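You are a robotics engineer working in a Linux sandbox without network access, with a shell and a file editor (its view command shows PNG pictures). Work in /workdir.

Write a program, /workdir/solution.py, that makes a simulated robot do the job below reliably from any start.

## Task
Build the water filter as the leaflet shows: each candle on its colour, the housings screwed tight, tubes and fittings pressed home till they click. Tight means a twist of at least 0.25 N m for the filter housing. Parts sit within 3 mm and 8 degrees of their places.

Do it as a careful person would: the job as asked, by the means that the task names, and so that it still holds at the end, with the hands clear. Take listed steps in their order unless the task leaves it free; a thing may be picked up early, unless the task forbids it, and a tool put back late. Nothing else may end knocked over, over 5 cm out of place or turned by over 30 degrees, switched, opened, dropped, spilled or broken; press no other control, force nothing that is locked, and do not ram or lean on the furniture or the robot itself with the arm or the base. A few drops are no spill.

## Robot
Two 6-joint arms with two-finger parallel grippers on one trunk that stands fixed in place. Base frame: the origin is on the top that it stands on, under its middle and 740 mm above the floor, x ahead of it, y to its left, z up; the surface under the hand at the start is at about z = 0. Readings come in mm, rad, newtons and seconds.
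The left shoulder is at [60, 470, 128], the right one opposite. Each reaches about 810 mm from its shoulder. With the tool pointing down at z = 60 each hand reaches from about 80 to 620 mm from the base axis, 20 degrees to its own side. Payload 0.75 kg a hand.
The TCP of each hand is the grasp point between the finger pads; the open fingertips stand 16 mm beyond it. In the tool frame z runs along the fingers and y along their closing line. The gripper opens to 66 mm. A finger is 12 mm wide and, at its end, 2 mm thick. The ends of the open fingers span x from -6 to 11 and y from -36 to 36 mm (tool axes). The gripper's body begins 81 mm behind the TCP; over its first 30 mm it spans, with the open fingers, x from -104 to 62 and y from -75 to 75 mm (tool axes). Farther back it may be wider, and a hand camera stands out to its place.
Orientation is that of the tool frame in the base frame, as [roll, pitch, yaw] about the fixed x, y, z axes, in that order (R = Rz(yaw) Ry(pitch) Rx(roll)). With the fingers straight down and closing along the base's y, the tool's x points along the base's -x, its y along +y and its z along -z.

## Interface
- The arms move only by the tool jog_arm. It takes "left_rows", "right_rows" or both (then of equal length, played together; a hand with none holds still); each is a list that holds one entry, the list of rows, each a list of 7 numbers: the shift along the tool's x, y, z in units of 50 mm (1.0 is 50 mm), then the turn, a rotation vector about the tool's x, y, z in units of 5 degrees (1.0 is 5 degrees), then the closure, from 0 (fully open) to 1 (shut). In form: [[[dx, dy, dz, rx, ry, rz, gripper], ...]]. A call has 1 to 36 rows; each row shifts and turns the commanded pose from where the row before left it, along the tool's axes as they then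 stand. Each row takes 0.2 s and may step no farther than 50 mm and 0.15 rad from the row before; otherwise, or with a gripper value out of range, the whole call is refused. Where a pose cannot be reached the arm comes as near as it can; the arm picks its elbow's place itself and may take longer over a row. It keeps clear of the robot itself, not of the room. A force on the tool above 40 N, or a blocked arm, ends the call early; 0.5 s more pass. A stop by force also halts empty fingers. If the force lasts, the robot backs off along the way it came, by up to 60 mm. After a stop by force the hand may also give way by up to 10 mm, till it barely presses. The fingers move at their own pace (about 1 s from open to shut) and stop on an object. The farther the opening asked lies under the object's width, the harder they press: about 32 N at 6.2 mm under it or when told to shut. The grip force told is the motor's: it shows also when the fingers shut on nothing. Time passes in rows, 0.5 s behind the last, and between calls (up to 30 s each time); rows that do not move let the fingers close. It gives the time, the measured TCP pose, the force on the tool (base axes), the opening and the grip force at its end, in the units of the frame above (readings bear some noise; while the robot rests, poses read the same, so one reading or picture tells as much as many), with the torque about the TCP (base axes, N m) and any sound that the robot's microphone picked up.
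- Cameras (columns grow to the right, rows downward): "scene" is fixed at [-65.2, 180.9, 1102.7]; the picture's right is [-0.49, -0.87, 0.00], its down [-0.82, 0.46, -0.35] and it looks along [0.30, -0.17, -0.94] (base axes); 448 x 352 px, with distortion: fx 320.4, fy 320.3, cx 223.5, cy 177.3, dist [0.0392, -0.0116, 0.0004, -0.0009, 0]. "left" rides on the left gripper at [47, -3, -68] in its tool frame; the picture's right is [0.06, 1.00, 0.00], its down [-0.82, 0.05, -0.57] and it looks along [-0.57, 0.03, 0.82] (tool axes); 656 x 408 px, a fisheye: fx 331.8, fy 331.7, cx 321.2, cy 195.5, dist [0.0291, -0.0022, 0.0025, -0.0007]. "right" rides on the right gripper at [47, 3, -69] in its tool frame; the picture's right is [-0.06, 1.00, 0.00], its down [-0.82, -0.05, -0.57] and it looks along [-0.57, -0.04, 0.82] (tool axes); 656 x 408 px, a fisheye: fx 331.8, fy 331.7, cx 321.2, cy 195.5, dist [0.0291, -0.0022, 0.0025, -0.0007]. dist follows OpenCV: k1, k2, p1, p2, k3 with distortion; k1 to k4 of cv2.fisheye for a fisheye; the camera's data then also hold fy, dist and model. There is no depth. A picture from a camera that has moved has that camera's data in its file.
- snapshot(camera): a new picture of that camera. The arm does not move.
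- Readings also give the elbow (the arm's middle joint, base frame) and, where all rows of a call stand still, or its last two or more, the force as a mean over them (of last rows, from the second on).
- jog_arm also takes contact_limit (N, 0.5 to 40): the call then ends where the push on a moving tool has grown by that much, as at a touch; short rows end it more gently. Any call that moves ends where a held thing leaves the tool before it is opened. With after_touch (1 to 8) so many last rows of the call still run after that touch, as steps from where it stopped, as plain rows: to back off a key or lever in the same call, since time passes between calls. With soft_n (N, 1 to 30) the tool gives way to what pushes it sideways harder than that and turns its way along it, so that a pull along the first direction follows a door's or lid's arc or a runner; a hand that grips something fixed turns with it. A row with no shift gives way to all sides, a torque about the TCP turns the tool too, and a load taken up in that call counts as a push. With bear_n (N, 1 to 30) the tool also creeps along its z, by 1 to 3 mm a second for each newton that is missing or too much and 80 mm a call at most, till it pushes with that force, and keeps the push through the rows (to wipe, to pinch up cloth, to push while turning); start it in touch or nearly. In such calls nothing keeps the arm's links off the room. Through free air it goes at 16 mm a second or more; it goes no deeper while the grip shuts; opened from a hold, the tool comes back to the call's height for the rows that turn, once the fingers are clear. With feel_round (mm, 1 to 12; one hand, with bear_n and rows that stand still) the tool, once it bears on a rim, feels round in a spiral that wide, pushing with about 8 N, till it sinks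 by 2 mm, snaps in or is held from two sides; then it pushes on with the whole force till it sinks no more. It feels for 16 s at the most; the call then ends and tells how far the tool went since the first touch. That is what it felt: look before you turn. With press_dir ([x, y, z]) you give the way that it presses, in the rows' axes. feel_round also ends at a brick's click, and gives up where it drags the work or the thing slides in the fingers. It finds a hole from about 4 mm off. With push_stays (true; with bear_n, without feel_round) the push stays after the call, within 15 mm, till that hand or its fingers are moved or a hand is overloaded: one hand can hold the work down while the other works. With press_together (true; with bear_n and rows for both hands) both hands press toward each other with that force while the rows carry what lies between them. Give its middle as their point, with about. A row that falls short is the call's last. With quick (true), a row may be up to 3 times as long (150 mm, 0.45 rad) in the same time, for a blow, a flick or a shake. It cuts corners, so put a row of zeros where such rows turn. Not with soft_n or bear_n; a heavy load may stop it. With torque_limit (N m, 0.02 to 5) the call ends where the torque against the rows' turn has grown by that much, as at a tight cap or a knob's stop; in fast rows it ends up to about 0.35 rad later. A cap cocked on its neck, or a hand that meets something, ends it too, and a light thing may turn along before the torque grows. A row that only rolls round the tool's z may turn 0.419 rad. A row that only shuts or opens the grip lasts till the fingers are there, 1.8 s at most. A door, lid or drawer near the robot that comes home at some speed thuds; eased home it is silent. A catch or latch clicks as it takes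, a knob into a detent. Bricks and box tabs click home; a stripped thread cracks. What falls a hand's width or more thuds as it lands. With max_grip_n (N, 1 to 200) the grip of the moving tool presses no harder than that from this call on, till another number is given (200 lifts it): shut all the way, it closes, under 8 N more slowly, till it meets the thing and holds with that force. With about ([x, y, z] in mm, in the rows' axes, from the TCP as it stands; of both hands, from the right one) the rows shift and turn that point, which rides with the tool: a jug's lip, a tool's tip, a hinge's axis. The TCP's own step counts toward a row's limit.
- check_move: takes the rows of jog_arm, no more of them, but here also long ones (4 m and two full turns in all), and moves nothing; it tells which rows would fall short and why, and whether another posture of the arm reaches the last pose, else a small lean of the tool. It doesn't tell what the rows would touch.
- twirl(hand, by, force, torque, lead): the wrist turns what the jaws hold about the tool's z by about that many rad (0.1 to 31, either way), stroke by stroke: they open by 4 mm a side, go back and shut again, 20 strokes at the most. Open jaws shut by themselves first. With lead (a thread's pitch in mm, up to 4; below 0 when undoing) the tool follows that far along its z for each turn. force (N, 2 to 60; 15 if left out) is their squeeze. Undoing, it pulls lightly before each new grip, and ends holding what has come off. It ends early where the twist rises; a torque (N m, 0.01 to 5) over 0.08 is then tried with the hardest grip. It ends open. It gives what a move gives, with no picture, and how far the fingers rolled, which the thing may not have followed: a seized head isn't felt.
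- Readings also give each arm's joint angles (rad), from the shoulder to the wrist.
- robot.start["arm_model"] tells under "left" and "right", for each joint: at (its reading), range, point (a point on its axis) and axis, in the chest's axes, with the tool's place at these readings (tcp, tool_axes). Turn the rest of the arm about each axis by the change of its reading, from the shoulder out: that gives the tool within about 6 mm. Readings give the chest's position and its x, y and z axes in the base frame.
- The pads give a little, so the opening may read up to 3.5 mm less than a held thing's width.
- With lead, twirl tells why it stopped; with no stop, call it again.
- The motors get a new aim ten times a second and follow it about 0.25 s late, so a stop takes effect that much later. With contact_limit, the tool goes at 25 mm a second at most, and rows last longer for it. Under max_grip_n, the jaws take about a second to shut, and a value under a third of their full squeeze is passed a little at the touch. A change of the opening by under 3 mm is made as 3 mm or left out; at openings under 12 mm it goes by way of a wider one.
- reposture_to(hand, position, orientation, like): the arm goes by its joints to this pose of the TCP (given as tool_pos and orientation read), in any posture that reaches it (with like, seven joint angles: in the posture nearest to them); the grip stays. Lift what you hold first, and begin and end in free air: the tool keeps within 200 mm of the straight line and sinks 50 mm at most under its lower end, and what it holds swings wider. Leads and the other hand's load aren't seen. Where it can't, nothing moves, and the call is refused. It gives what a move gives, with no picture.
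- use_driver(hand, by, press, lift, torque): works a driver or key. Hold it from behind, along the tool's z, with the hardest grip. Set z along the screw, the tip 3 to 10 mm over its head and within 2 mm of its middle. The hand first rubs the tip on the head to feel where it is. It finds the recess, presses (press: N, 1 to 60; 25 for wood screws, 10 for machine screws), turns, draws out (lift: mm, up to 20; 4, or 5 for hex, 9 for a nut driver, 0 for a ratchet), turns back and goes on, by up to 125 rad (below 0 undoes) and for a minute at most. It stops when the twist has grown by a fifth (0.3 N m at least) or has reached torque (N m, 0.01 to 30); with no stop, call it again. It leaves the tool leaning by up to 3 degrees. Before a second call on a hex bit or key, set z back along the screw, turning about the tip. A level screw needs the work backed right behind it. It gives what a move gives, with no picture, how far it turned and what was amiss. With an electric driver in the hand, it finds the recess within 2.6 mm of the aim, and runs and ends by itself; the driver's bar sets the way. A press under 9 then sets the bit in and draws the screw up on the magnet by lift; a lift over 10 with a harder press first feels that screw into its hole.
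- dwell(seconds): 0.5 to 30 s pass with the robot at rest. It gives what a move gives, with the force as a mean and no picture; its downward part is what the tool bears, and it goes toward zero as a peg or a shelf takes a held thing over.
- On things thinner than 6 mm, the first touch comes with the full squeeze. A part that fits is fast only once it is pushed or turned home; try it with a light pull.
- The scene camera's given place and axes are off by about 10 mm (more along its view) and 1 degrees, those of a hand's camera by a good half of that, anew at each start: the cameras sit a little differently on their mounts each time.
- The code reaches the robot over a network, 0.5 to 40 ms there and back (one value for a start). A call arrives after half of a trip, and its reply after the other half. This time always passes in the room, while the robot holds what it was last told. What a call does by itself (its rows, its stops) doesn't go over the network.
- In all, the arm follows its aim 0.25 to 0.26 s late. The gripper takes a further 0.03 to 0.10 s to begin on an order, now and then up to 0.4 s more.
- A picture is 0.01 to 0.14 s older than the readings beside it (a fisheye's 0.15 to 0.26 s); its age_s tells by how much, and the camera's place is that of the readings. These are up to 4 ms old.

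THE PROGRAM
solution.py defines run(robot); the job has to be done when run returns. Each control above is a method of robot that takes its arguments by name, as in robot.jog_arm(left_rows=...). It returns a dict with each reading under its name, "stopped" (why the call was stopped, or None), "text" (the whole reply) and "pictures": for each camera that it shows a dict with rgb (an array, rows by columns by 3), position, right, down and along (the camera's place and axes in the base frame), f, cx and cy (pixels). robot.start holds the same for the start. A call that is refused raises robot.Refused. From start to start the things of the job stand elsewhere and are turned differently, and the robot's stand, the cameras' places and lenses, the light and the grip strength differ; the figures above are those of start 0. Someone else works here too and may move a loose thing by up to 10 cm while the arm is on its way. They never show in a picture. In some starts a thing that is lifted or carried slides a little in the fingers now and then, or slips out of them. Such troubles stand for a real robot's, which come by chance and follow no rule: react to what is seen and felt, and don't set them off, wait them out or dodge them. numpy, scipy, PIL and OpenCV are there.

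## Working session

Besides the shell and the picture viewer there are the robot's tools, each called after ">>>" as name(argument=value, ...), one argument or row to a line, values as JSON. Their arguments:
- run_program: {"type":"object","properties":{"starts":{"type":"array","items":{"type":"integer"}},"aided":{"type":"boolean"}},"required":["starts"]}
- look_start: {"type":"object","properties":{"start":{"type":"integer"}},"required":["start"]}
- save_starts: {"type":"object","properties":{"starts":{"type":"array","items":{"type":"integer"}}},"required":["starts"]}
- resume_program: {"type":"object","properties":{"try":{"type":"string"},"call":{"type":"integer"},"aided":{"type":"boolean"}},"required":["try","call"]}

Start 0 reads:
t: 0.0
left_tool_pos: [395.6, 471.0, 263.2]
left_orientation: [3.14, -0.021, -3.14]
left_force: [0.3, -0.1, 0.9]
left_torque: [0.03, 0.05, -0.02]
left_gripper_width: 65.9
left_finger_force: 0.1
left_joint angles: [-0.002, -0.059, 0.0, 1.524, -0.002, 1.698, -0.002]
left_elbow: [102.0, 470.0, 431.1]
right_tool_pos: [280.9, -389.7, 270.0]
right_orientation: [-3.134, -0.012, -3.14]
right_force: [0.3, 0.1, -0.9]
right_torque: [0.0, -0.02, -0.01]
right_gripper_width: 65.9
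right_finger_force: 0.1
right_joint angles: [0.351, -0.389, 0.0, 1.82, -0.002, 1.726, 0.347]
right_elbow: [4.9, -490.0, 427.9]
chest position: [-0.2, -0.1, 128.0]
chest axes: [[1.0, 0.0, 0.0], [0.0, 1.0, 0.0], [0.0, 0.0, 1.0]]
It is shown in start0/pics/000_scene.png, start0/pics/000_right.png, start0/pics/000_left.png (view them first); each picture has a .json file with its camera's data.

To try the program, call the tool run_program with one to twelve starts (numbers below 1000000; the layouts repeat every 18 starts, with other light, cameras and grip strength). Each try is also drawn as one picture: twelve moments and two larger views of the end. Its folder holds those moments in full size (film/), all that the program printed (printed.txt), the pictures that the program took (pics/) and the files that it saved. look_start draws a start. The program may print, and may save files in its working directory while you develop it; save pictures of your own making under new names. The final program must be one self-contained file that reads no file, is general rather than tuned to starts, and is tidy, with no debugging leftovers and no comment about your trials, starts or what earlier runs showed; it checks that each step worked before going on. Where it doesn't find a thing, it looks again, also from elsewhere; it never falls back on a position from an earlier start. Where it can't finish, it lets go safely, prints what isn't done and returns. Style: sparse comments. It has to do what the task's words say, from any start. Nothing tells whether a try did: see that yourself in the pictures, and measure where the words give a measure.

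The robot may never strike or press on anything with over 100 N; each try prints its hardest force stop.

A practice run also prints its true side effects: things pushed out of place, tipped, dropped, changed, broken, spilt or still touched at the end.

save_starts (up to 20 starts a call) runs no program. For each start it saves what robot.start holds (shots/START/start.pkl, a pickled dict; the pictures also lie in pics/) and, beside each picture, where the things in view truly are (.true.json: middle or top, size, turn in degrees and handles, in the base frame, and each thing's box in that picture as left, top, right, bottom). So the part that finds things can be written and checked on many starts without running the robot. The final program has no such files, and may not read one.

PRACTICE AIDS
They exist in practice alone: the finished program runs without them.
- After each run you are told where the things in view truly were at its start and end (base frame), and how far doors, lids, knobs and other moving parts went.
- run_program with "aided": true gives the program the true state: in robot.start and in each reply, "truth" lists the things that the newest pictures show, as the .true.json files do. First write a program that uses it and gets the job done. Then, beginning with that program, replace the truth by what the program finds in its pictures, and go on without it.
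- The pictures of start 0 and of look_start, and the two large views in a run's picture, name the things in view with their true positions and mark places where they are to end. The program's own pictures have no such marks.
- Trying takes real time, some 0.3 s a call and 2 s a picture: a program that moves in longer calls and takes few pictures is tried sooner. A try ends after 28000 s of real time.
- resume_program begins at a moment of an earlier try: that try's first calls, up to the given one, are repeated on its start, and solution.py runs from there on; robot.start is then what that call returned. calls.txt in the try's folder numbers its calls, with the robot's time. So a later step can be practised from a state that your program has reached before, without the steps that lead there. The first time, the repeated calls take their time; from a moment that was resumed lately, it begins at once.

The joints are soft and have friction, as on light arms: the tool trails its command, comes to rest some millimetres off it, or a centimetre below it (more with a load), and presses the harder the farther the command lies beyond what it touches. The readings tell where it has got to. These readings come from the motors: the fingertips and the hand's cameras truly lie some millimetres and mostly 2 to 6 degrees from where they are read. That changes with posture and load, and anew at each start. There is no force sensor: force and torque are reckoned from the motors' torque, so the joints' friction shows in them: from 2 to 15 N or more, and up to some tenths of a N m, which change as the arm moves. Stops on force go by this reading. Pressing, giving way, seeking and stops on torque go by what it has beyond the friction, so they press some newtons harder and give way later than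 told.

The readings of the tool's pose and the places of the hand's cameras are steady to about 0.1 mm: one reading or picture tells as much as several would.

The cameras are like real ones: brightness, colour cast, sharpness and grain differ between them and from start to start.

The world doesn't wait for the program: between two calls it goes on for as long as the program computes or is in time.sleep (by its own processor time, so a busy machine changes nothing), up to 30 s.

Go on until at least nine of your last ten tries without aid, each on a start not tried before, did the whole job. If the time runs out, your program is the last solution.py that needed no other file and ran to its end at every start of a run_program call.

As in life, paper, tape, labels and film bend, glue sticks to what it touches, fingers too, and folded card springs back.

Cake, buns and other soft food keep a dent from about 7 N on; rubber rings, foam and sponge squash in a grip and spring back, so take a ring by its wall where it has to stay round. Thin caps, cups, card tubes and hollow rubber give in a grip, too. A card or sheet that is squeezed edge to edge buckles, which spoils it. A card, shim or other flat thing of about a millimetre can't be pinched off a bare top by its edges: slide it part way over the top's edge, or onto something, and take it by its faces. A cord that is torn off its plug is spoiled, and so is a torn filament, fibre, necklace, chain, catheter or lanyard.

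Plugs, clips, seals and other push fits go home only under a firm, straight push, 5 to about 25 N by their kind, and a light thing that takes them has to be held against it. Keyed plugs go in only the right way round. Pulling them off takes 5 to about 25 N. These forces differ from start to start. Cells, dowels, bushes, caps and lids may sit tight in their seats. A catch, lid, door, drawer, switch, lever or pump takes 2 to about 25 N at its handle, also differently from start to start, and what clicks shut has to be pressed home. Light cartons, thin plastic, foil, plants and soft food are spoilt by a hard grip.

```bash
cd /workdir; ls -laR . | head -50; cat start0/pics/*.json; nproc; python3 -c "import cv2, scipy, numpy; print(cv2.__version__, scipy.__version__, numpy.__version__)"
```

```text
.:
total 16
drwxr-xr-x  4 agent agent 4096 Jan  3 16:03 .
drwxr-xr-x 22 root  root  4096 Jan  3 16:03 ..
drwxr-xr-x  2 agent agent 4096 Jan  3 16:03 pics
drwxr-xr-x  3 agent agent 4096 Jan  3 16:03 start0

./pics:
total 8
drwxr-xr-x 2 agent agent 4096 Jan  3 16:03 .
drwxr-xr-x 4 agent agent 4096 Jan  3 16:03 ..

./start0:
total 12
drwxr-xr-x 3 agent agent 4096 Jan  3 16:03 .
drwxr-xr-x 4 agent agent 4096 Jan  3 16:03 ..
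drwxr-xr-x 2 agent agent 4096 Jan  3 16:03 pics

./start0/pics:
total 996
drwxr-xr-x 2 agent agent   4096 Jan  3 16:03 .
drwxr-xr-x 3 agent agent   4096 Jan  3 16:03 ..
-rw-r--r-- 1 agent agent    271 Jan  1  1970 000_left.json
-rw-r--r-- 1 agent agent 371730 Jan  1  1970 000_left.png
-rw-r--r-- 1 agent agent    274 Jan  1  1970 000_right.json
-rw-r--r-- 1 agent agent 365910 Jan  1  1970 000_right.png
-rw-r--r-- 1 agent agent    276 Jan  1  1970 000_scene.json
-rw-r--r-- 1 agent agent 254606 Jan  1  1970 000_scene.png
{"position": [349.8, 468.1, 333.3], "right": [-0.0595, 0.9983, 0.0005], "down": [0.8287, 0.049, 0.5575], "along": [0.5564, 0.0335, -0.8302], "f": 331.8, "cx": 321.2, "cy": 195.5, "fy": 331.7, "dist": [0.0291, -0.0022, 0.0025, -0.0007], "model": "fisheye", "age_s": 0.188}{"position": [234.8, -386.7, 340.0], "right": [0.0596, 0.9982, -0.0107], "down": [0.824, -0.0433, 0.5649], "along": [0.5634, -0.0425, -0.8251], "f": 331.8, "cx": 321.2, "cy": 195.5, "fy": 331.7, "dist": [0.0291, -0.0022, 0.0025, -0.0007], "model": "fisheye", "age_s": 0.181}{"position": [-65.2, 180.9, 1102.7], "right": [-0.4885, -0.8726, 0.0], "down": [-0.8189, 0.4585, -0.3451], "along": [0.3012, -0.1686, -0.9385], "f": 320.4, "cx": 223.5, "cy": 177.3, "fy": 320.3, "dist": [0.0392, -0.0116, 0.0004, -0.0009, 0], "model": "radial", "age_s": 0.075}2
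4.12.0 1.16.1 2.3.5
```

View /workdir/start0/pics/000_scene.png

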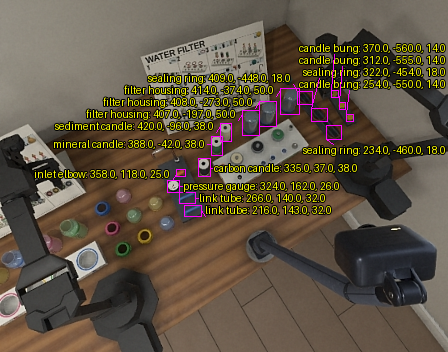

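View /workdir/start0/pics/000_right.png

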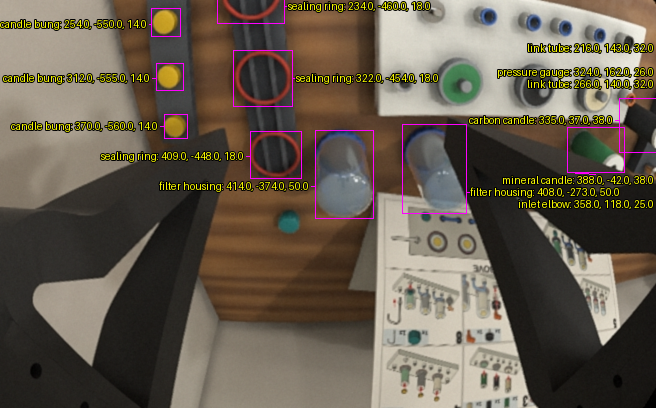

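View /workdir/start0/pics/000_left.png

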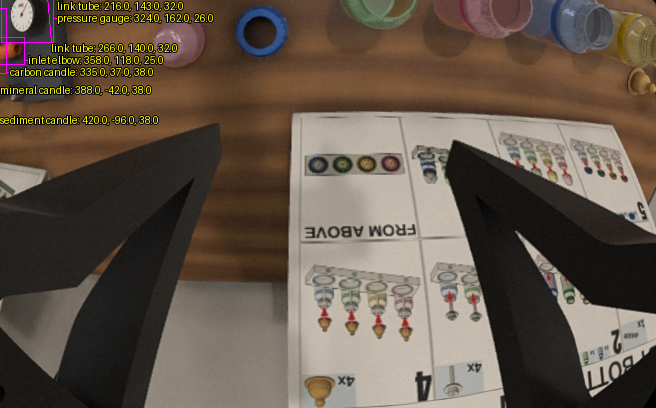

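>>> save_starts(
  starts=[0,1,2,3,4,5,6,7,8,9,10,11,12,13,14,15,16,17],
)

```text
shots/0: start.pkl, pics/000_scene.true.json, pics/000_right.true.json, pics/000_left.true.json
shots/1: start.pkl, pics/000_scene.true.json, pics/000_right.true.json, pics/000_left.true.json
shots/2: start.pkl, pics/000_scene.true.json, pics/000_right.true.json, pics/000_left.true.json
shots/3: start.pkl, pics/000_scene.true.json, pics/000_right.true.json, pics/000_left.true.json
shots/4: start.pkl, pics/000_scene.true.json, pics/000_right.true.json, pics/000_left.true.json
shots/5: start.pkl, pics/000_scene.true.json, pics/000_right.true.json, pics/000_left.true.json
shots/6: start.pkl, pics/000_scene.true.json, pics/000_right.true.json, pics/000_left.true.json
shots/7: start.pkl, pics/000_scene.true.json, pics/000_right.true.json, pics/000_left.true.json
shots/8: start.pkl, pics/000_scene.true.json, pics/000_right.true.json, pics/000_left.true.json
shots/9: start.pkl, pics/000_scene.true.json, pics/000_right.true.json, pics/000_left.true.json
shots/10: start.pkl, pics/000_scene.true.json, pics/000_right.true.json, pics/000_left.true.json
shots/11: start.pkl, pics/000_scene.true.json, pics/000_right.true.json, pics/000_left.true.json
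shots/12: start.pkl, pics/000_scene.true.json, pics/000_right.true.json, pics/000_left.true.json
shots/13: start.pkl, pics/000_scene.true.json, pics/000_right.true.json, pics/000_left.true.json
shots/14: start.pkl, pics/000_scene.true.json, pics/000_right.true.json, pics/000_left.true.json
shots/15: start.pkl, pics/000_scene.true.json, pics/000_right.true.json, pics/000_left.true.json
shots/16: start.pkl, pics/000_scene.true.json, pics/000_right.true.json, pics/000_left.true.json
shots/17: start.pkl, pics/000_scene.true.json, pics/000_right.true.json, pics/000_left.true.json
```

```bash
cd /workdir; ls shots/0/pics; cat shots/0/pics/000_scene.true.json; echo; python3 -c "
import pickle
d=pickle.load(open('shots/0/start.pkl','rb'))
for k,v in d.items():
    if k=='pictures':
        for c,p in v.items(): print(c,{a:(b if a!='rgb' else b.shape) for a,b in p.items()})
    else: print(k,repr(v))
"
```

```text
000_left.json
000_left.png
000_left.true.json
000_right.json
000_right.png
000_right.true.json
000_scene.json
000_scene.png
000_scene.true.json
{"time_s": 0.0, "things": [{"name": "sealing ring", "centre": [234.0, -460.0, 18.0], "size": [56.0, 56.0, 4.0], "yaw": -86.0, "tilt": 0, "foot_top_z": [16.0, 20.0], "box": [326, 125, 341, 139]}, {"name": "sediment candle", "centre": [420.0, -96.0, 38.0], "size": [37.0, 37.0, 75.0], "yaw": -89.0, "tilt": 0, "foot_top_z": [0.0, 75.0], "box": [220, 123, 231, 141]}, {"name": "candle bung", "centre": [254.0, -550.0, 14.0], "size": [24.0, 24.0, 17.0], "yaw": -95.0, "tilt": 0, "foot_top_z": [5.0, 22.0], "box": [346, 114, 353, 121]}, {"name": "sealing ring", "centre": [322.0, -454.0, 18.0], "size": [56.0, 56.0, 4.0], "yaw": -86.0, "tilt": 0, "foot_top_z": [16.0, 20.0], "box": [311, 108, 327, 121]}, {"name": "carbon candle", "centre":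 [335.0, 37.0, 38.0], "size": [37.0, 37.0, 75.0], "yaw": -95.0, "tilt": 0, "foot_top_z": [0.0, 75.0], "box": [198, 158, 210, 176]}, {"name": "candle bung", "centre": [312.0, -555.0, 14.0], "size": [24.0, 24.0, 17.0], "yaw": -95.0, "tilt": 0, "foot_top_z": [5.0, 22.0], "box": [339, 102, 345, 109]}, {"name": "sealing ring", "centre": [409.0, -448.0, 18.0], "size": [56.0, 56.0, 4.0], "yaw": -86.0, "tilt": 0, "foot_top_z": [16.0, 20.0], "box": [297, 91, 312, 104]}, {"name": "mineral candle", "centre": [388.0, -42.0, 38.0], "size": [37.0, 37.0, 75.0], "yaw": -81.0, "tilt": 0, "foot_top_z": [0.0, 75.0], "box": [211, 136, 222, 155]}, {"name": "candle bung", "centre": [370.0, -560.0, 14.0], "size": [24.0, 24.0, 17.0], "yaw": -95.0, "tilt": 0, "foot_top_z": [5.0, 22.0], "box": [331, 90, 338, 97]}, {"name": "filter housing", "centre": [407.0, -197.0, 50.0], "size": [57.0, 57.0, 100.0], "yaw": -83.0, "tilt": 0, "foot_top_z": [0.0, 100.0], "box": [242, 110, 259, 135]}, {"name": "filter housing", "centre": [408.0, -273.0, 50.0], "size": [57.0, 57.0, 100.0], "yaw": -85.0, "tilt": 0, "foot_top_z": [0.0, 100.0], "box": [259, 101, 276, 126]}, {"name": "filter housing", "centre": [414.0, -374.0, 50.0], "size": [57.0, 57.0, 100.0], "yaw": -91.0, "tilt": 0, "foot_top_z": [0.0, 100.0], "box": [280, 88, 299, 114]}, {"name": "link tube", "centre": [216.0, 143.0, 32.0], "size": [62.0, 10.0, 54.0], "yaw": -93.0, "tilt": 0, "foot_top_z": [5.0, 60.0], "box": [184, 205, 201, 216]}, {"name": "link tube", "centre": [266.0, 140.0, 32.0], "size": [62.0, 10.0, 54.0], "yaw": -93.0, "tilt": 0, "foot_top_z": [5.0, 60.0], "box": [179, 192, 195, 203]}, {"name": "inlet elbow", "centre": [358.0, 118.0, 25.0], "size": [30.0, 16.0, 41.0], "yaw": -93.0, "tilt": 3, "foot_top_z": [4.0, 47.0], "box": [176, 169, 185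, 176]}, {"name": "pressure gauge", "centre": [324.0, 162.0, 26.0], "size": [40.0, 40.0, 42.0], "yaw": -93.0, "tilt": 0, "foot_top_z": [5.0, 47.0], "box": [167, 180, 179, 192]}]}
stopped None
text 't: 0.0\nleft_tool_pos: [395.6, 471.0, 263.2]\nleft_orientation: [3.14, -0.021, -3.14]\nleft_force: [0.3, -0.1, 0.9]\nleft_torque: [0.03, 0.05, -0.02]\nleft_gripper_width: 65.9\nleft_finger_force: 0.1\nleft_joint angles: [-0.002, -0.059, 0.0, 1.524, -0.002, 1.698, -0.002]\nleft_elbow: [102.0, 470.0, 431.1]\nright_tool_pos: [280.9, -389.7, 270.0]\nright_orientation: [-3.134, -0.012, -3.14]\nright_force: [0.3, 0.1, -0.9]\nright_torque: [0.0, -0.02, -0.01]\nright_gripper_width: 65.9\nright_finger_force: 0.1\nright_joint angles: [0.351, -0.389, 0.0, 1.82, -0.002, 1.726, 0.347]\nright_elbow: [4.9, -490.0, 427.9]\nchest position: [-0.2, -0.1, 128.0]\nchest axes: [[1.0, 0.0, 0.0], [0.0, 1.0, 0.0], [0.0, 0.0, 1.0]]'
t 0.0
left_tool_pos [395.6, 471.0, 263.2]
left_orientation [3.14, -0.021, -3.14]
left_force [0.3, -0.1, 0.9]
left_torque [0.03, 0.05, -0.02]
left_gripper_width 65.9
left_finger_force 0.1
left_joint angles [-0.002, -0.059, 0.0, 1.524, -0.002, 1.698, -0.002]
left_elbow [102.0, 470.0, 431.1]
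right_tool_pos [280.9, -389.7, 270.0]
right_orientation [-3.134, -0.012, -3.14]
right_force [0.3, 0.1, -0.9]
right_torque [0.0, -0.02, -0.01]
right_gripper_width 65.9
right_finger_force 0.1
right_joint angles [0.351, -0.389, 0.0, 1.82, -0.002, 1.726, 0.347]
right_elbow [4.9, -490.0, 427.9]
chest position [-0.2, -0.1, 128.0]
chest axes [[1.0, 0.0, 0.0], [0.0, 1.0, 0.0], [0.0, 0.0, 1.0]]
scene {'position': array([ -65.2,  180.9, 1102.7]), 'right': array([-0.4885, -0.8726,  0.    ]), 'down': array([-0.8189,  0.4585, -0.3451]), 'along': array([ 0.3012, -0.1686, -0.9385]), 'f': 320.4, 'cx': 223.5, 'cy': 177.3, 'fy': 320.3, 'dist': array([ 0.0392, -0.0116,  0.0004, -0.0009,  0.    ]), 'model': 'radial', 'age_s': 0.075, 'rgb': (352, 448, 3)}
right {'position': array([ 234.8, -386.7,  340. ]), 'right': array([ 0.0596,  0.9982, -0.0107]), 'down': array([ 0.824 , -0.0433,  0.5649]), 'along': array([ 0.5634, -0.0425, -0.8251]), 'f': 331.8, 'cx': 321.2, 'cy': 195.5, 'fy': 331.7, 'dist': array([ 0.0291, -0.0022,  0.0025, -0.0007]), 'model': 'fisheye', 'age_s': 0.181, 'rgb': (408, 656, 3)}
left {'position': array([349.8, 468.1, 333.3]), 'right': array([-5.950e-02,  9.983e-01,  5.000e-04]), 'down': array([0.8287, 0.049 , 0.5575]), 'along': array([ 0.5564,  0.0335, -0.8302]), 'f': 331.8, 'cx': 321.2, 'cy': 195.5, 'fy': 331.7, 'dist': array([ 0.0291, -0.0022,  0.0025, -0.0007]), 'model': 'fisheye', 'age_s': 0.188, 'rgb': (408, 656, 3)}
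arm_model {'left': {'at': [-0.00227, -0.05969, 0.0, 1.5242, -0.00105, 1.69873, -0.00227], 'range': [[-3.05433, 3.05433], [-1.81514, 1.22173], [0.0, 0.0], [0.03491, 3.10669], [-3.05433, 3.05433], [-1.8326, 2.19911], [-3.05433, 3.05433]], 'point': [[60.0, 470.0, -48.0], [60.0, 470.0, 0.0], [60.0, 470.0, 0.0], [101.6, 470.1, 303.1], [300.4, 470.6, 324.3], [399.9, 470.8, 334.9], [397.6, 470.9, 230.1]], 'axis': [[0.0, 0.0, -1.0], [-0.0023, 1.0, 0.0], [0.0, 0.0, 0.0], [-0.0023, 1.0, 0.0], [-0.9944, -0.0023, -0.106], [-0.0024, 1.0, 0.0011], [0.0218, -0.0011, 0.9998]], 'slides': [False, False, False, False, False, False, False], 'tcp': [395.6, 471.0, 135.2], 'tool_axes': [[-0.9998, -0.001, 0.021], [-0.001, 1.0, 0.0011], [-0.021, 0.0011, -0.9998]]}, 'right': {'at': [0.35081, -0.38991, 0.0, 1.82125, -0.00244, 1.72543, 0.34819], 'range': [[-3.05433, 3.05433], [-1.81514, 1.22173], [0.0, 0.0], [0.03491, 3.10669], [-3.05433, 3.05433], [-1.8326, 2.19911], [-3.05433, 3.05433]], 'point': [[60.0, -470.0, -48.0], [60.0, -470.0, 0.0], [60.0, -470.0, 0.0], [4.6, -490.3, 300.2], [190.6, -422.2, 328.0], [283.6, -388.2, 341.9], [282.2, -389.0, 237.1]], 'axis': [[0.0, 0.0, 1.0], [-0.3436, 0.9391, 0.0], [0.0, 0.0, 0.0], [-0.3436, 0.9391, 0.0], [0.93, 0.3403, 0.139], [-0.3433, 0.9392, -0.0025], [-0.0134, -0.0075, -0.9999]], 'slides': [False, False, False, False, False, False, False], 'tcp': [281.0, -389.7, 142.1], 'tool_axes': [[-0.9999, -0.0014, 0.0126], [-0.0015, 1.0, -0.0075], [-0.0126, -0.0075, -0.9999]]}}
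```

```bash
cd /workdir; mkdir -p v; python3 -c "
import cv2,numpy as np
ims=[cv2.imread(f'shots/{i}/pics/000_scene.png') for i in range(18)]
print([i.shape for i in ims])
for k in range(3):
    s=[cv2.resize(i,(672,528),interpolation=cv2.INTER_CUBIC) for i in ims[6*k:6*k+6]]
    cv2.imwrite(f'v/sc{k}.png',np.vstack([np.hstack(s[:3]),np.hstack(s[3:])]))
"
```

```text
[(352, 448, 3), (352, 448, 3), (352, 448, 3), (352, 448, 3), (352, 448, 3), (352, 448, 3), (352, 448, 3), (352, 448, 3), (352, 448, 3), (352, 448, 3), (352, 448, 3), (352, 448, 3), (352, 448, 3), (352, 448, 3), (352, 448, 3), (352, 448, 3), (352, 448, 3), (352, 448, 3)]
```

View /workdir/v/sc0.png

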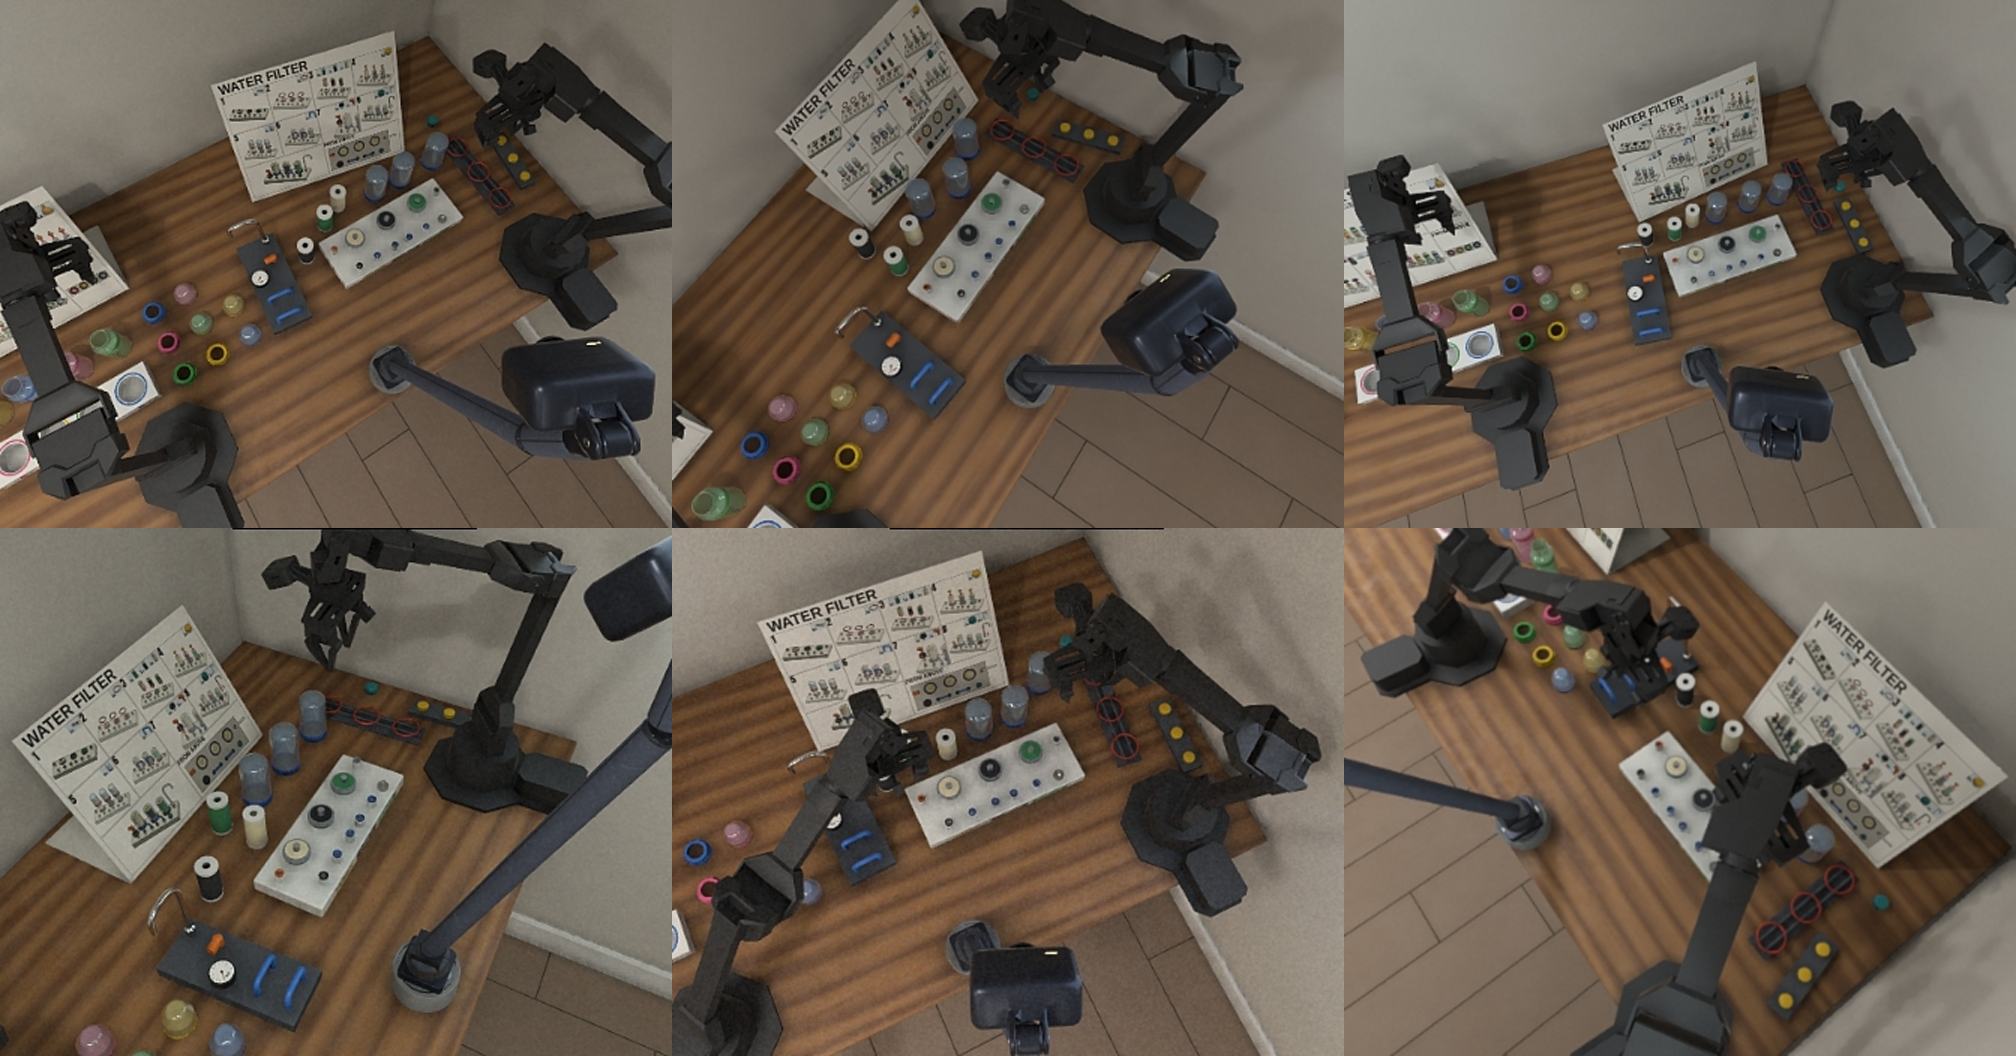

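View /workdir/v/sc1.png

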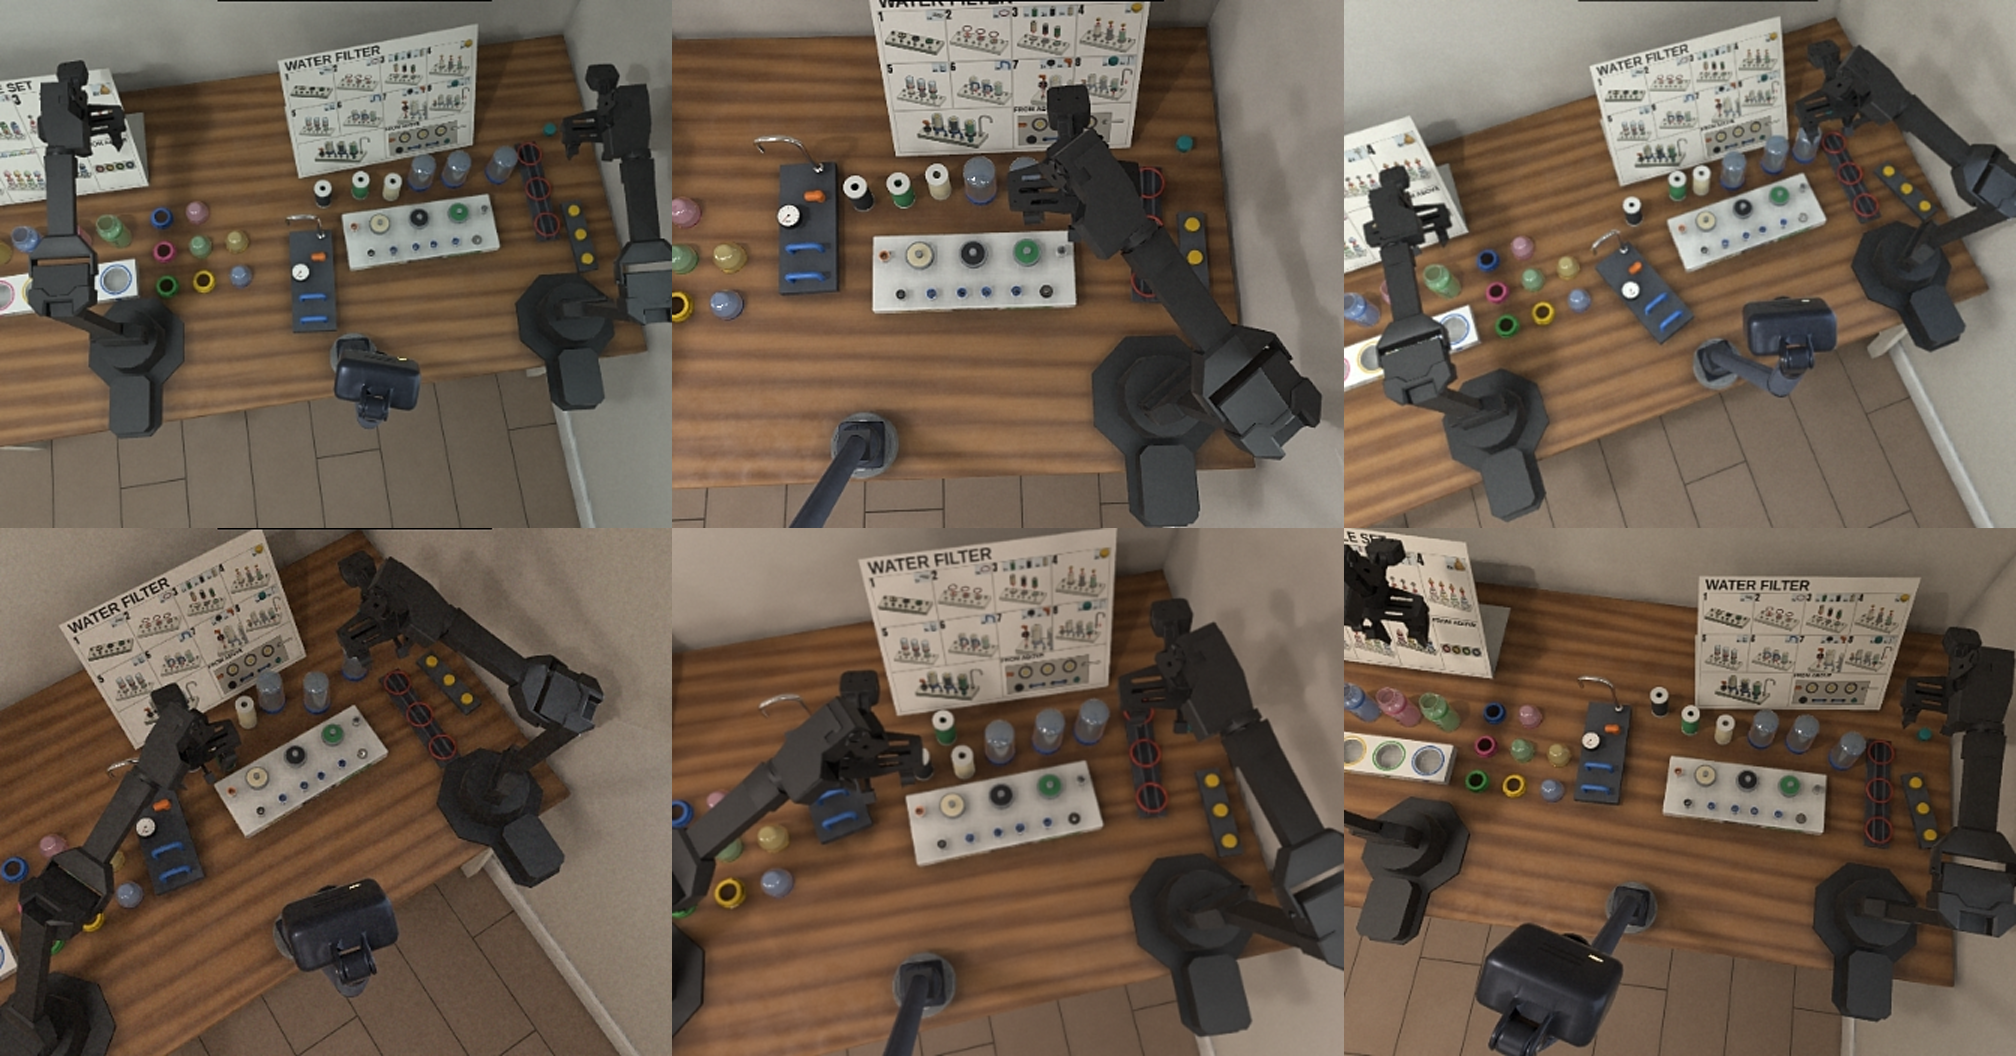

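View /workdir/v/sc2.png

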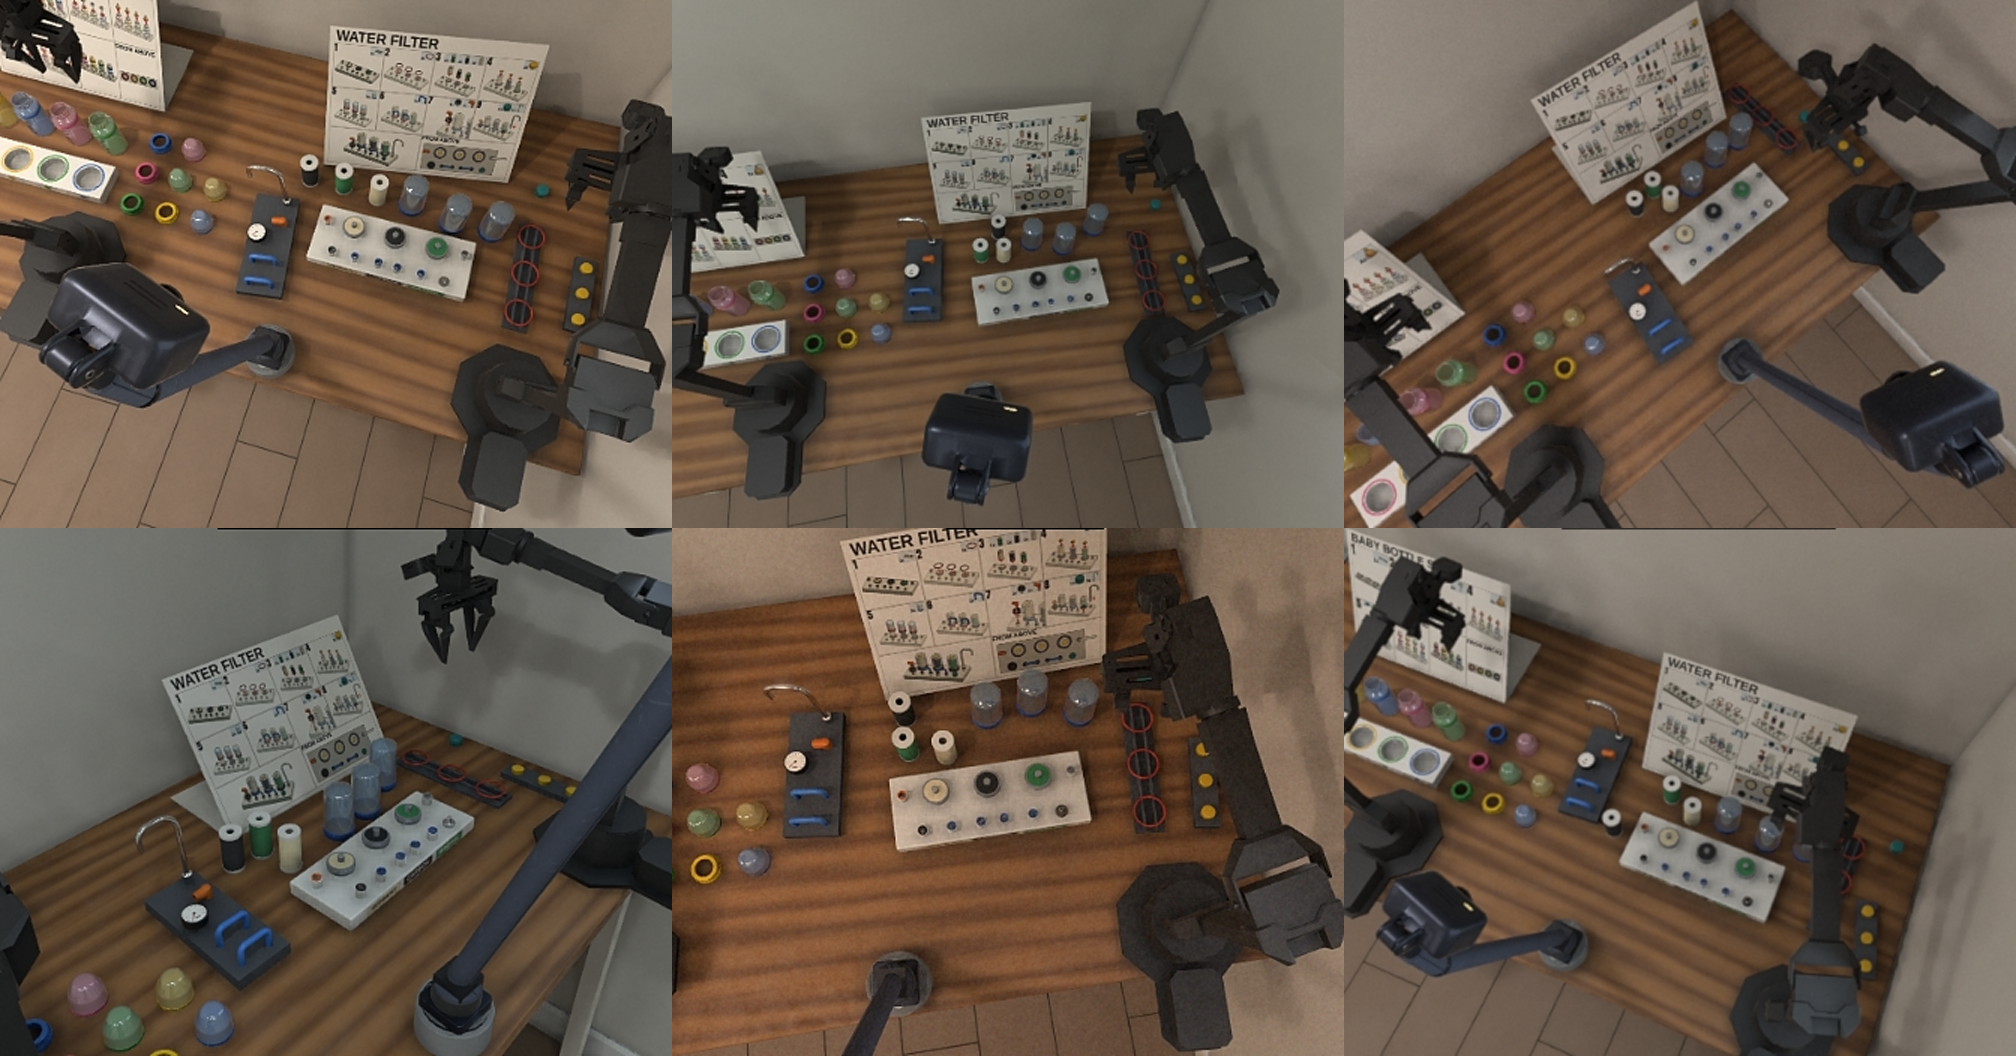

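```bash
cd /workdir; python3 -c "
import json,pickle,collections
import numpy as np
for i in range(18):
    T={}
    for c in ['scene','left','right']:
        for t in json.load(open(f'shots/{i}/pics/000_{c}.true.json'))['things']:
            T[(t['name'],tuple(t['centre']))]=t
    d=pickle.load(open(f'shots/{i}/start.pkl','rb'))
    print(i,len(T),d['left_tool_pos'],d['right_tool_pos'],d['pictures']['scene']['position'],d['pictures']['scene']['f'],d['pictures']['right']['f'],d['arm_model']['right']['point'][1],d['chest position'])
    print('   ','; '.join(f\"{k[0].split()[0] if 'candle' in k[0] and 'bung' not in k[0] else k[0].split()[-1]} {int(k[1][0])},{int(k[1][1])},{int(k[1][2])} y{int(t['yaw'])}\" for k,t in sorted(T.items())))
"
```

```text
0 16 [395.6, 471.0, 263.2] [280.9, -389.7, 270.0] [ -65.2  180.9 1102.7] 320.4 331.8 [60.0, -470.0, 0.0] [-0.2, -0.1, 128.0]
    bung 254,-550,14 y-95; bung 312,-555,14 y-95; bung 370,-560,14 y-95; carbon 335,37,38 y-95; housing 407,-197,50 y-83; housing 408,-273,50 y-85; housing 414,-374,50 y-91; elbow 358,118,25 y-93; tube 216,143,32 y-93; tube 266,140,32 y-93; mineral 388,-42,38 y-81; gauge 324,162,26 y-93; ring 234,-460,18 y-86; ring 322,-454,18 y-86; ring 409,-448,18 y-86; sediment 420,-96,38 y-89
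1 16 [394.2, 468.6, 201.4] [260.6, -328.1, 348.8] [ -88.3  178.1 1150.4] 383.9 331.8 [60.0, -470.0, 0.0] [-0.1, 0.0, 128.1]
    bung 177,-569,14 y-71; bung 232,-551,14 y-71; bung 287,-532,14 y-71; carbon 457,-18,38 y-93; housing 394,-261,50 y-88; housing 425,-173,50 y-96; housing 442,-354,50 y-91; elbow 266,100,25 y-92; tube 124,121,32 y-92; tube 174,120,32 y-92; mineral 373,-31,38 y-73; gauge 231,144,26 y-92; ring 227,-451,18 y-86; ring 315,-445,18 y-86; ring 403,-438,18 y-86; sediment 394,-105,38 y-78
2 16 [396.7, 469.6, 303.0] [254.6, -392.7, 310.2] [-114.    73.  1151.4] 299.1 331.8 [60.0, -470.0, 0.0] [0.0, -0.2, 127.9]
    bung 189,-528,14 y-90; bung 247,-528,14 y-90; bung 305,-528,14 y-90; carbon 379,38,38 y-84; housing 396,-170,50 y-101; housing 397,-358,50 y-88; housing 400,-270,50 y-81; elbow 257,63,25 y-97; tube 117,96,32 y-97; tube 166,90,32 y-97; mineral 372,-43,38 y-68; gauge 226,109,26 y-97; ring 286,-446,18 y-87; ring 374,-441,18 y-87; ring 462,-437,18 y-87; sediment 396,-102,38 y-88
3 16 [299.8, 470.0, 315.1] [288.5, -303.4, 321.2] [-105.   521.8  970.8] 462.0 331.8 [60.0, -470.0, 0.0] [0.0, 0.2, 128.0]
    bung 110,-595,14 y-88; bung 168,-592,14 y-88; bung 226,-590,14 y-88; carbon 378,0,38 y-85; housing 406,-429,50 y-89; housing 411,-320,50 y-66; housing 419,-222,50 y-108; elbow 304,97,25 y-88; tube 161,108,32 y-88; tube 211,110,32 y-88; mineral 440,-130,38 y-69; gauge 267,137,26 y-88; ring 233,-511,18 y-89; ring 321,-510,18 y-89; ring 409,-509,18 y-89; sediment 367,-129,38 y-78
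4 16 [287.3, 8.2, 234.1] [263.2, -326.7, 345.0] [-146.4   23.9 1320.8] 465.7 331.8 [60.0, -470.0, 0.0] [0.0, 0.1, 128.1]
    bung 164,-557,14 y-94; bung 222,-562,14 y-94; bung 280,-566,14 y-94; carbon 378,23,38 y-95; housing 405,-275,50 y-98; housing 408,-197,50 y-85; housing 451,-357,50 y-88; elbow 374,107,25 y-87; tube 231,116,32 y-87; tube 281,119,32 y-87; mineral 423,-37,38 y-102; gauge 336,148,26 y-87; ring 240,-451,18 y-97; ring 328,-461,18 y-97; ring 415,-472,18 y-97; sediment 389,-117,38 y-97
5 16 [285.8, 29.4, 234.0] [291.7, -300.6, 327.4] [ 100.4 -426.  1030. ] 350.8 331.8 [60.0, -470.0, 0.0] [0.1, 0.1, 128.1]
    bung 252,-543,14 y-72; bung 307,-525,14 y-72; bung 362,-508,14 y-72; carbon 429,81,38 y-58; housing 423,-158,50 y-69; housing 458,-341,50 y-94; housing 467,-249,50 y-95; elbow 429,159,25 y-87; tube 285,169,32 y-87; tube 335,171,32 y-87; mineral 437,-1,38 y-68; gauge 391,199,26 y-87; ring 293,-440,18 y-84; ring 381,-430,18 y-84; ring 468,-421,18 y-84; sediment 453,-64,38 y-83
6 16 [395.7, 471.0, 291.4] [324.3, -464.8, 298.9] [-214.9   38.  1531.9] 465.7 331.8 [60.0, -470.0, 0.0] [0.1, 0.1, 128.1]
    bung 191,-537,14 y-84; bung 249,-531,14 y-84; bung 306,-525,14 y-84; carbon 374,44,38 y-123; housing 410,-183,50 y-83; housing 412,-263,50 y-90; housing 417,-367,50 y-79; elbow 227,62,25 y-90; tube 84,80,32 y-90; tube 134,79,32 y-90; mineral 390,-42,38 y-73; gauge 191,104,26 y-90; ring 277,-460,18 y-84; ring 365,-451,18 y-84; ring 453,-443,18 y-84; sediment 381,-113,38 y-82
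7 16 [394.1, 469.5, 201.7] [276.8, -314.0, 329.8] [   1.2 -217.1 1182.6] 465.7 331.8 [60.0, -470.0, 0.0] [0.0, 0.0, 128.1]
    bung 235,-553,14 y-91; bung 293,-554,14 y-91; bung 351,-555,14 y-91; carbon 416,15,38 y-101; housing 404,-389,50 y-119; housing 428,-268,50 y-92; housing 431,-192,50 y-86; elbow 416,91,25 y-88; tube 272,102,32 y-88; tube 322,104,32 y-88; mineral 420,-56,38 y-114; gauge 378,132,26 y-88; ring 255,-472,18 y-94; ring 343,-479,18 y-94; ring 430,-485,18 y-94; sediment 434,-120,38 y-97
8 16 [394.3, 468.5, 202.0] [267.7, -322.8, 343.8] [-278.   174.1 1445.5] 456.1 331.8 [60.0, -470.0, 0.0] [-0.0, 0.1, 128.0]
    bung 168,-583,14 y-73; bung 224,-566,14 y-73; bung 279,-549,14 y-73; carbon 391,46,38 y-103; housing 401,-204,50 y-98; housing 404,-392,50 y-91; housing 404,-311,50 y-83; elbow 261,87,25 y-71; tube 121,56,32 y-71; tube 168,72,32 y-71; mineral 415,-71,38 y-92; gauge 214,115,26 y-71; ring 220,-461,18 y-91; ring 308,-462,18 y-91; ring 396,-464,18 y-91; sediment 408,-128,38 y-97
9 16 [286.4, 25.8, 233.9] [271.4, -319.5, 364.7] [-200.6   47.9 1338.3] 465.7 331.8 [60.0, -470.0, 0.0] [0.1, -0.2, 127.8]
    bung 269,-547,14 y-81; bung 326,-538,14 y-81; bung 384,-529,14 y-81; carbon 423,31,38 y-100; housing 423,-264,50 y-84; housing 454,-375,50 y-86; housing 470,-181,50 y-85; elbow 353,121,25 y-97; tube 214,156,32 y-97; tube 263,149,32 y-97; mineral 391,-33,38 y-78; gauge 323,167,26 y-97; ring 198,-441,18 y-88; ring 286,-439,18 y-88; ring 374,-436,18 y-88; sediment 456,-116,38 y-92
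10 16 [287.4, 17.9, 233.2] [322.4, -402.7, 268.3] [ -12.7 -138.3 1034.9] 383.0 331.8 [60.0, -470.0, 0.0] [-0.2, 0.0, 128.1]
    bung 176,-562,14 y-88; bung 234,-560,14 y-88; bung 292,-558,14 y-88; carbon 384,-26,38 y-68; housing 403,-174,50 y-74; housing 415,-267,50 y-91; housing 424,-349,50 y-82; elbow 437,146,25 y-75; tube 294,125,32 y-75; tube 342,138,32 y-75; mineral 449,-76,38 y-82; gauge 391,177,26 y-75; ring 273,-441,18 y-93; ring 361,-446,18 y-93; ring 449,-451,18 y-93; sediment 376,-103,38 y-91
11 16 [395.5, 470.5, 265.6] [366.9, -474.1, 272.8] [ -86.5 -103.5 1177.8] 368.7 331.8 [60.0, -470.0, 0.0] [0.0, 0.0, 127.9]
    bung 245,-592,14 y-73; bung 301,-575,14 y-73; bung 356,-559,14 y-73; carbon 451,17,38 y-80; housing 395,-400,50 y-87; housing 418,-217,50 y-81; housing 419,-302,50 y-75; elbow 373,109,25 y-87; tube 230,117,32 y-87; tube 280,120,32 y-87; mineral 418,-57,38 y-98; gauge 335,149,26 y-87; ring 240,-486,18 y-89; ring 328,-484,18 y-89; ring 416,-482,18 y-89; sediment 408,-134,38 y-90
12 16 [299.5, 471.0, 321.9] [321.3, -456.7, 328.5] [-170.4 -181.6 1111.4] 361.4 331.8 [60.0, -470.0, 0.0] [-0.0, -0.1, 128.0]
    bung 260,-570,14 y-89; bung 318,-569,14 y-89; bung 376,-568,14 y-89; carbon 404,56,38 y-97; housing 398,-275,50 y-87; housing 407,-361,50 y-87; housing 413,-180,50 y-92; elbow 268,77,25 y-80; tube 124,68,32 y-80; tube 173,77,32 y-80; mineral 408,-22,38 y-83; gauge 225,112,26 y-80; ring 236,-454,18 y-87; ring 324,-450,18 y-87; ring 412,-446,18 y-87; sediment 405,-103,38 y-87
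13 16 [395.9, 469.0, 276.5] [390.0, -419.9, 281.9] [-155.2  -23.4 1153.7] 316.2 331.8 [60.0, -470.0, 0.0] [0.1, -0.1, 127.9]
    bung 195,-581,14 y-87; bung 253,-577,14 y-87; bung 311,-574,14 y-87; carbon 456,-93,38 y-85; housing 397,-263,50 y-87; housing 419,-181,50 y-84; housing 444,-358,50 y-117; elbow 385,100,25 y-95; tube 244,128,32 y-95; tube 294,124,32 y-95; mineral 391,-39,38 y-90; gauge 353,145,26 y-95; ring 207,-471,18 y-91; ring 295,-472,18 y-91; ring 383,-473,18 y-91; sediment 385,-99,38 y-98
14 16 [395.7, 471.9, 278.2] [243.7, -380.9, 284.1] [  29.   159.1 1153.8] 324.4 331.8 [60.0, -470.0, 0.0] [0.1, -0.1, 127.9]
    bung 199,-556,14 y-90; bung 257,-556,14 y-90; bung 315,-557,14 y-90; carbon 446,-37,38 y-56; housing 412,-184,50 y-108; housing 436,-280,50 y-101; housing 440,-359,50 y-89; elbow 263,72,25 y-95; tube 122,101,32 y-95; tube 171,96,32 y-95; mineral 460,-101,38 y-77; gauge 230,117,26 y-95; ring 361,-456,18 y-86; ring 448,-449,18 y-86; ring 536,-443,18 y-86; sediment 405,-112,38 y-89
15 16 [396.4, 469.6, 303.9] [340.5, -389.0, 310.7] [-335.7  508.4  779.6] 465.7 331.8 [60.0, -470.0, 0.0] [0.0, -0.1, 128.1]
    bung 173,-570,14 y-85; bung 231,-565,14 y-85; bung 289,-560,14 y-85; carbon 458,15,38 y-79; housing 404,-179,50 y-85; housing 415,-257,50 y-96; housing 457,-345,50 y-74; elbow 404,110,25 y-87; tube 260,119,32 y-87; tube 310,121,32 y-87; mineral 453,-42,38 y-90; gauge 366,150,26 y-87; ring 284,-464,18 y-85; ring 372,-455,18 y-85; ring 459,-447,18 y-85; sediment 392,-55,38 y-88
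16 16 [299.7, 470.7, 309.0] [334.7, -395.5, 315.6] [ -17.8 -178.8 1130.6] 434.0 331.8 [60.0, -470.0, 0.0] [-0.0, 0.0, 128.0]
    bung 245,-544,14 y-95; bung 303,-549,14 y-95; bung 361,-554,14 y-95; carbon 472,-22,38 y-93; housing 456,-342,50 y-93; housing 465,-173,50 y-92; housing 483,-256,50 y-82; elbow 419,123,25 y-93; tube 277,146,32 y-93; tube 327,144,32 y-93; mineral 405,-26,38 y-86; gauge 385,167,26 y-93; ring 255,-443,18 y-91; ring 343,-444,18 y-91; ring 431,-445,18 y-91; sediment 393,-94,38 y-79
17 16 [396.4, 468.7, 306.1] [320.6, -357.0, 312.6] [-199.8 -349.3 1466.3] 465.7 331.8 [60.0, -470.0, 0.0] [0.1, 0.1, 128.0]
    bung 228,-582,14 y-74; bung 283,-566,14 y-74; bung 339,-549,14 y-74; carbon 280,29,38 y-111; housing 401,-295,50 y-96; housing 405,-196,50 y-84; housing 416,-381,50 y-88; elbow 433,118,25 y-83; tube 289,118,32 y-83; tube 339,124,32 y-83; mineral 410,-55,38 y-81; gauge 392,156,26 y-83; ring 287,-469,18 y-91; ring 375,-470,18 y-91; ring 463,-471,18 y-91; sediment 381,-118,38 y-94
```

>>> look_start(
  start=7,
)

```text
t: 0.0
left_tool_pos: [394.1, 469.5, 201.7]
left_orientation: [3.14, -0.021, 3.136]
left_force: [-0.5, 0.1, -0.3]
left_torque: [0.02, 0.03, 0.0]
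left_gripper_width: 66.0
left_finger_force: 0.0
left_joint angles: [0.002, -0.066, 0.0, 1.737, -0.002, 1.492, -0.003]
left_elbow: [100.0, 470.1, 431.0]
right_tool_pos: [276.8, -314.0, 329.8]
right_orientation: [-3.131, -0.016, -3.142]
right_force: [-0.1, 0.6, 0.8]
right_torque: [0.0, -0.04, -0.02]
right_gripper_width: 66.0
right_finger_force: 0.0
right_joint angles: [0.623, -0.239, 0.0, 1.484, 0.002, 1.916, 0.621]
right_elbow: [49.0, -478.0, 434.1]
chest position: [0.0, 0.0, 128.1]
chest axes: [[1.0, -0.0002, 0.0], [0.0002, 1.0, 0.0], [0.0, 0.0, 1.0]]
pictures: runs/002_start7/pics/000_scene.png, runs/002_start7/pics/000_right.png, runs/002_start7/pics/000_left.png
```

View /workdir/runs/002_start7/pics/000_scene.png

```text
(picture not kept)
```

```bash
cd /workdir; python3 -c "
import cv2,numpy as np
ims=[cv2.imread(f'shots/{i}/pics/000_right.png') for i in [1,3,4,5,7,9]]
cv2.imwrite(f'v/r.png',np.vstack([np.hstack(ims[:3]),np.hstack(ims[3:])]))
a=cv2.imread('shots/16/pics/000_scene.png')[0:120,100:300]
cv2.imwrite('v/a.png',cv2.resize(a,None,fx=6,fy=6,interpolation=cv2.INTER_CUBIC))
"; ls -R runs
```

```text
runs:
002_start7

runs/002_start7:
pics

runs/002_start7/pics:
000_left.json
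000_left.png
000_right.json
000_right.png
000_scene.json
000_scene.png
```

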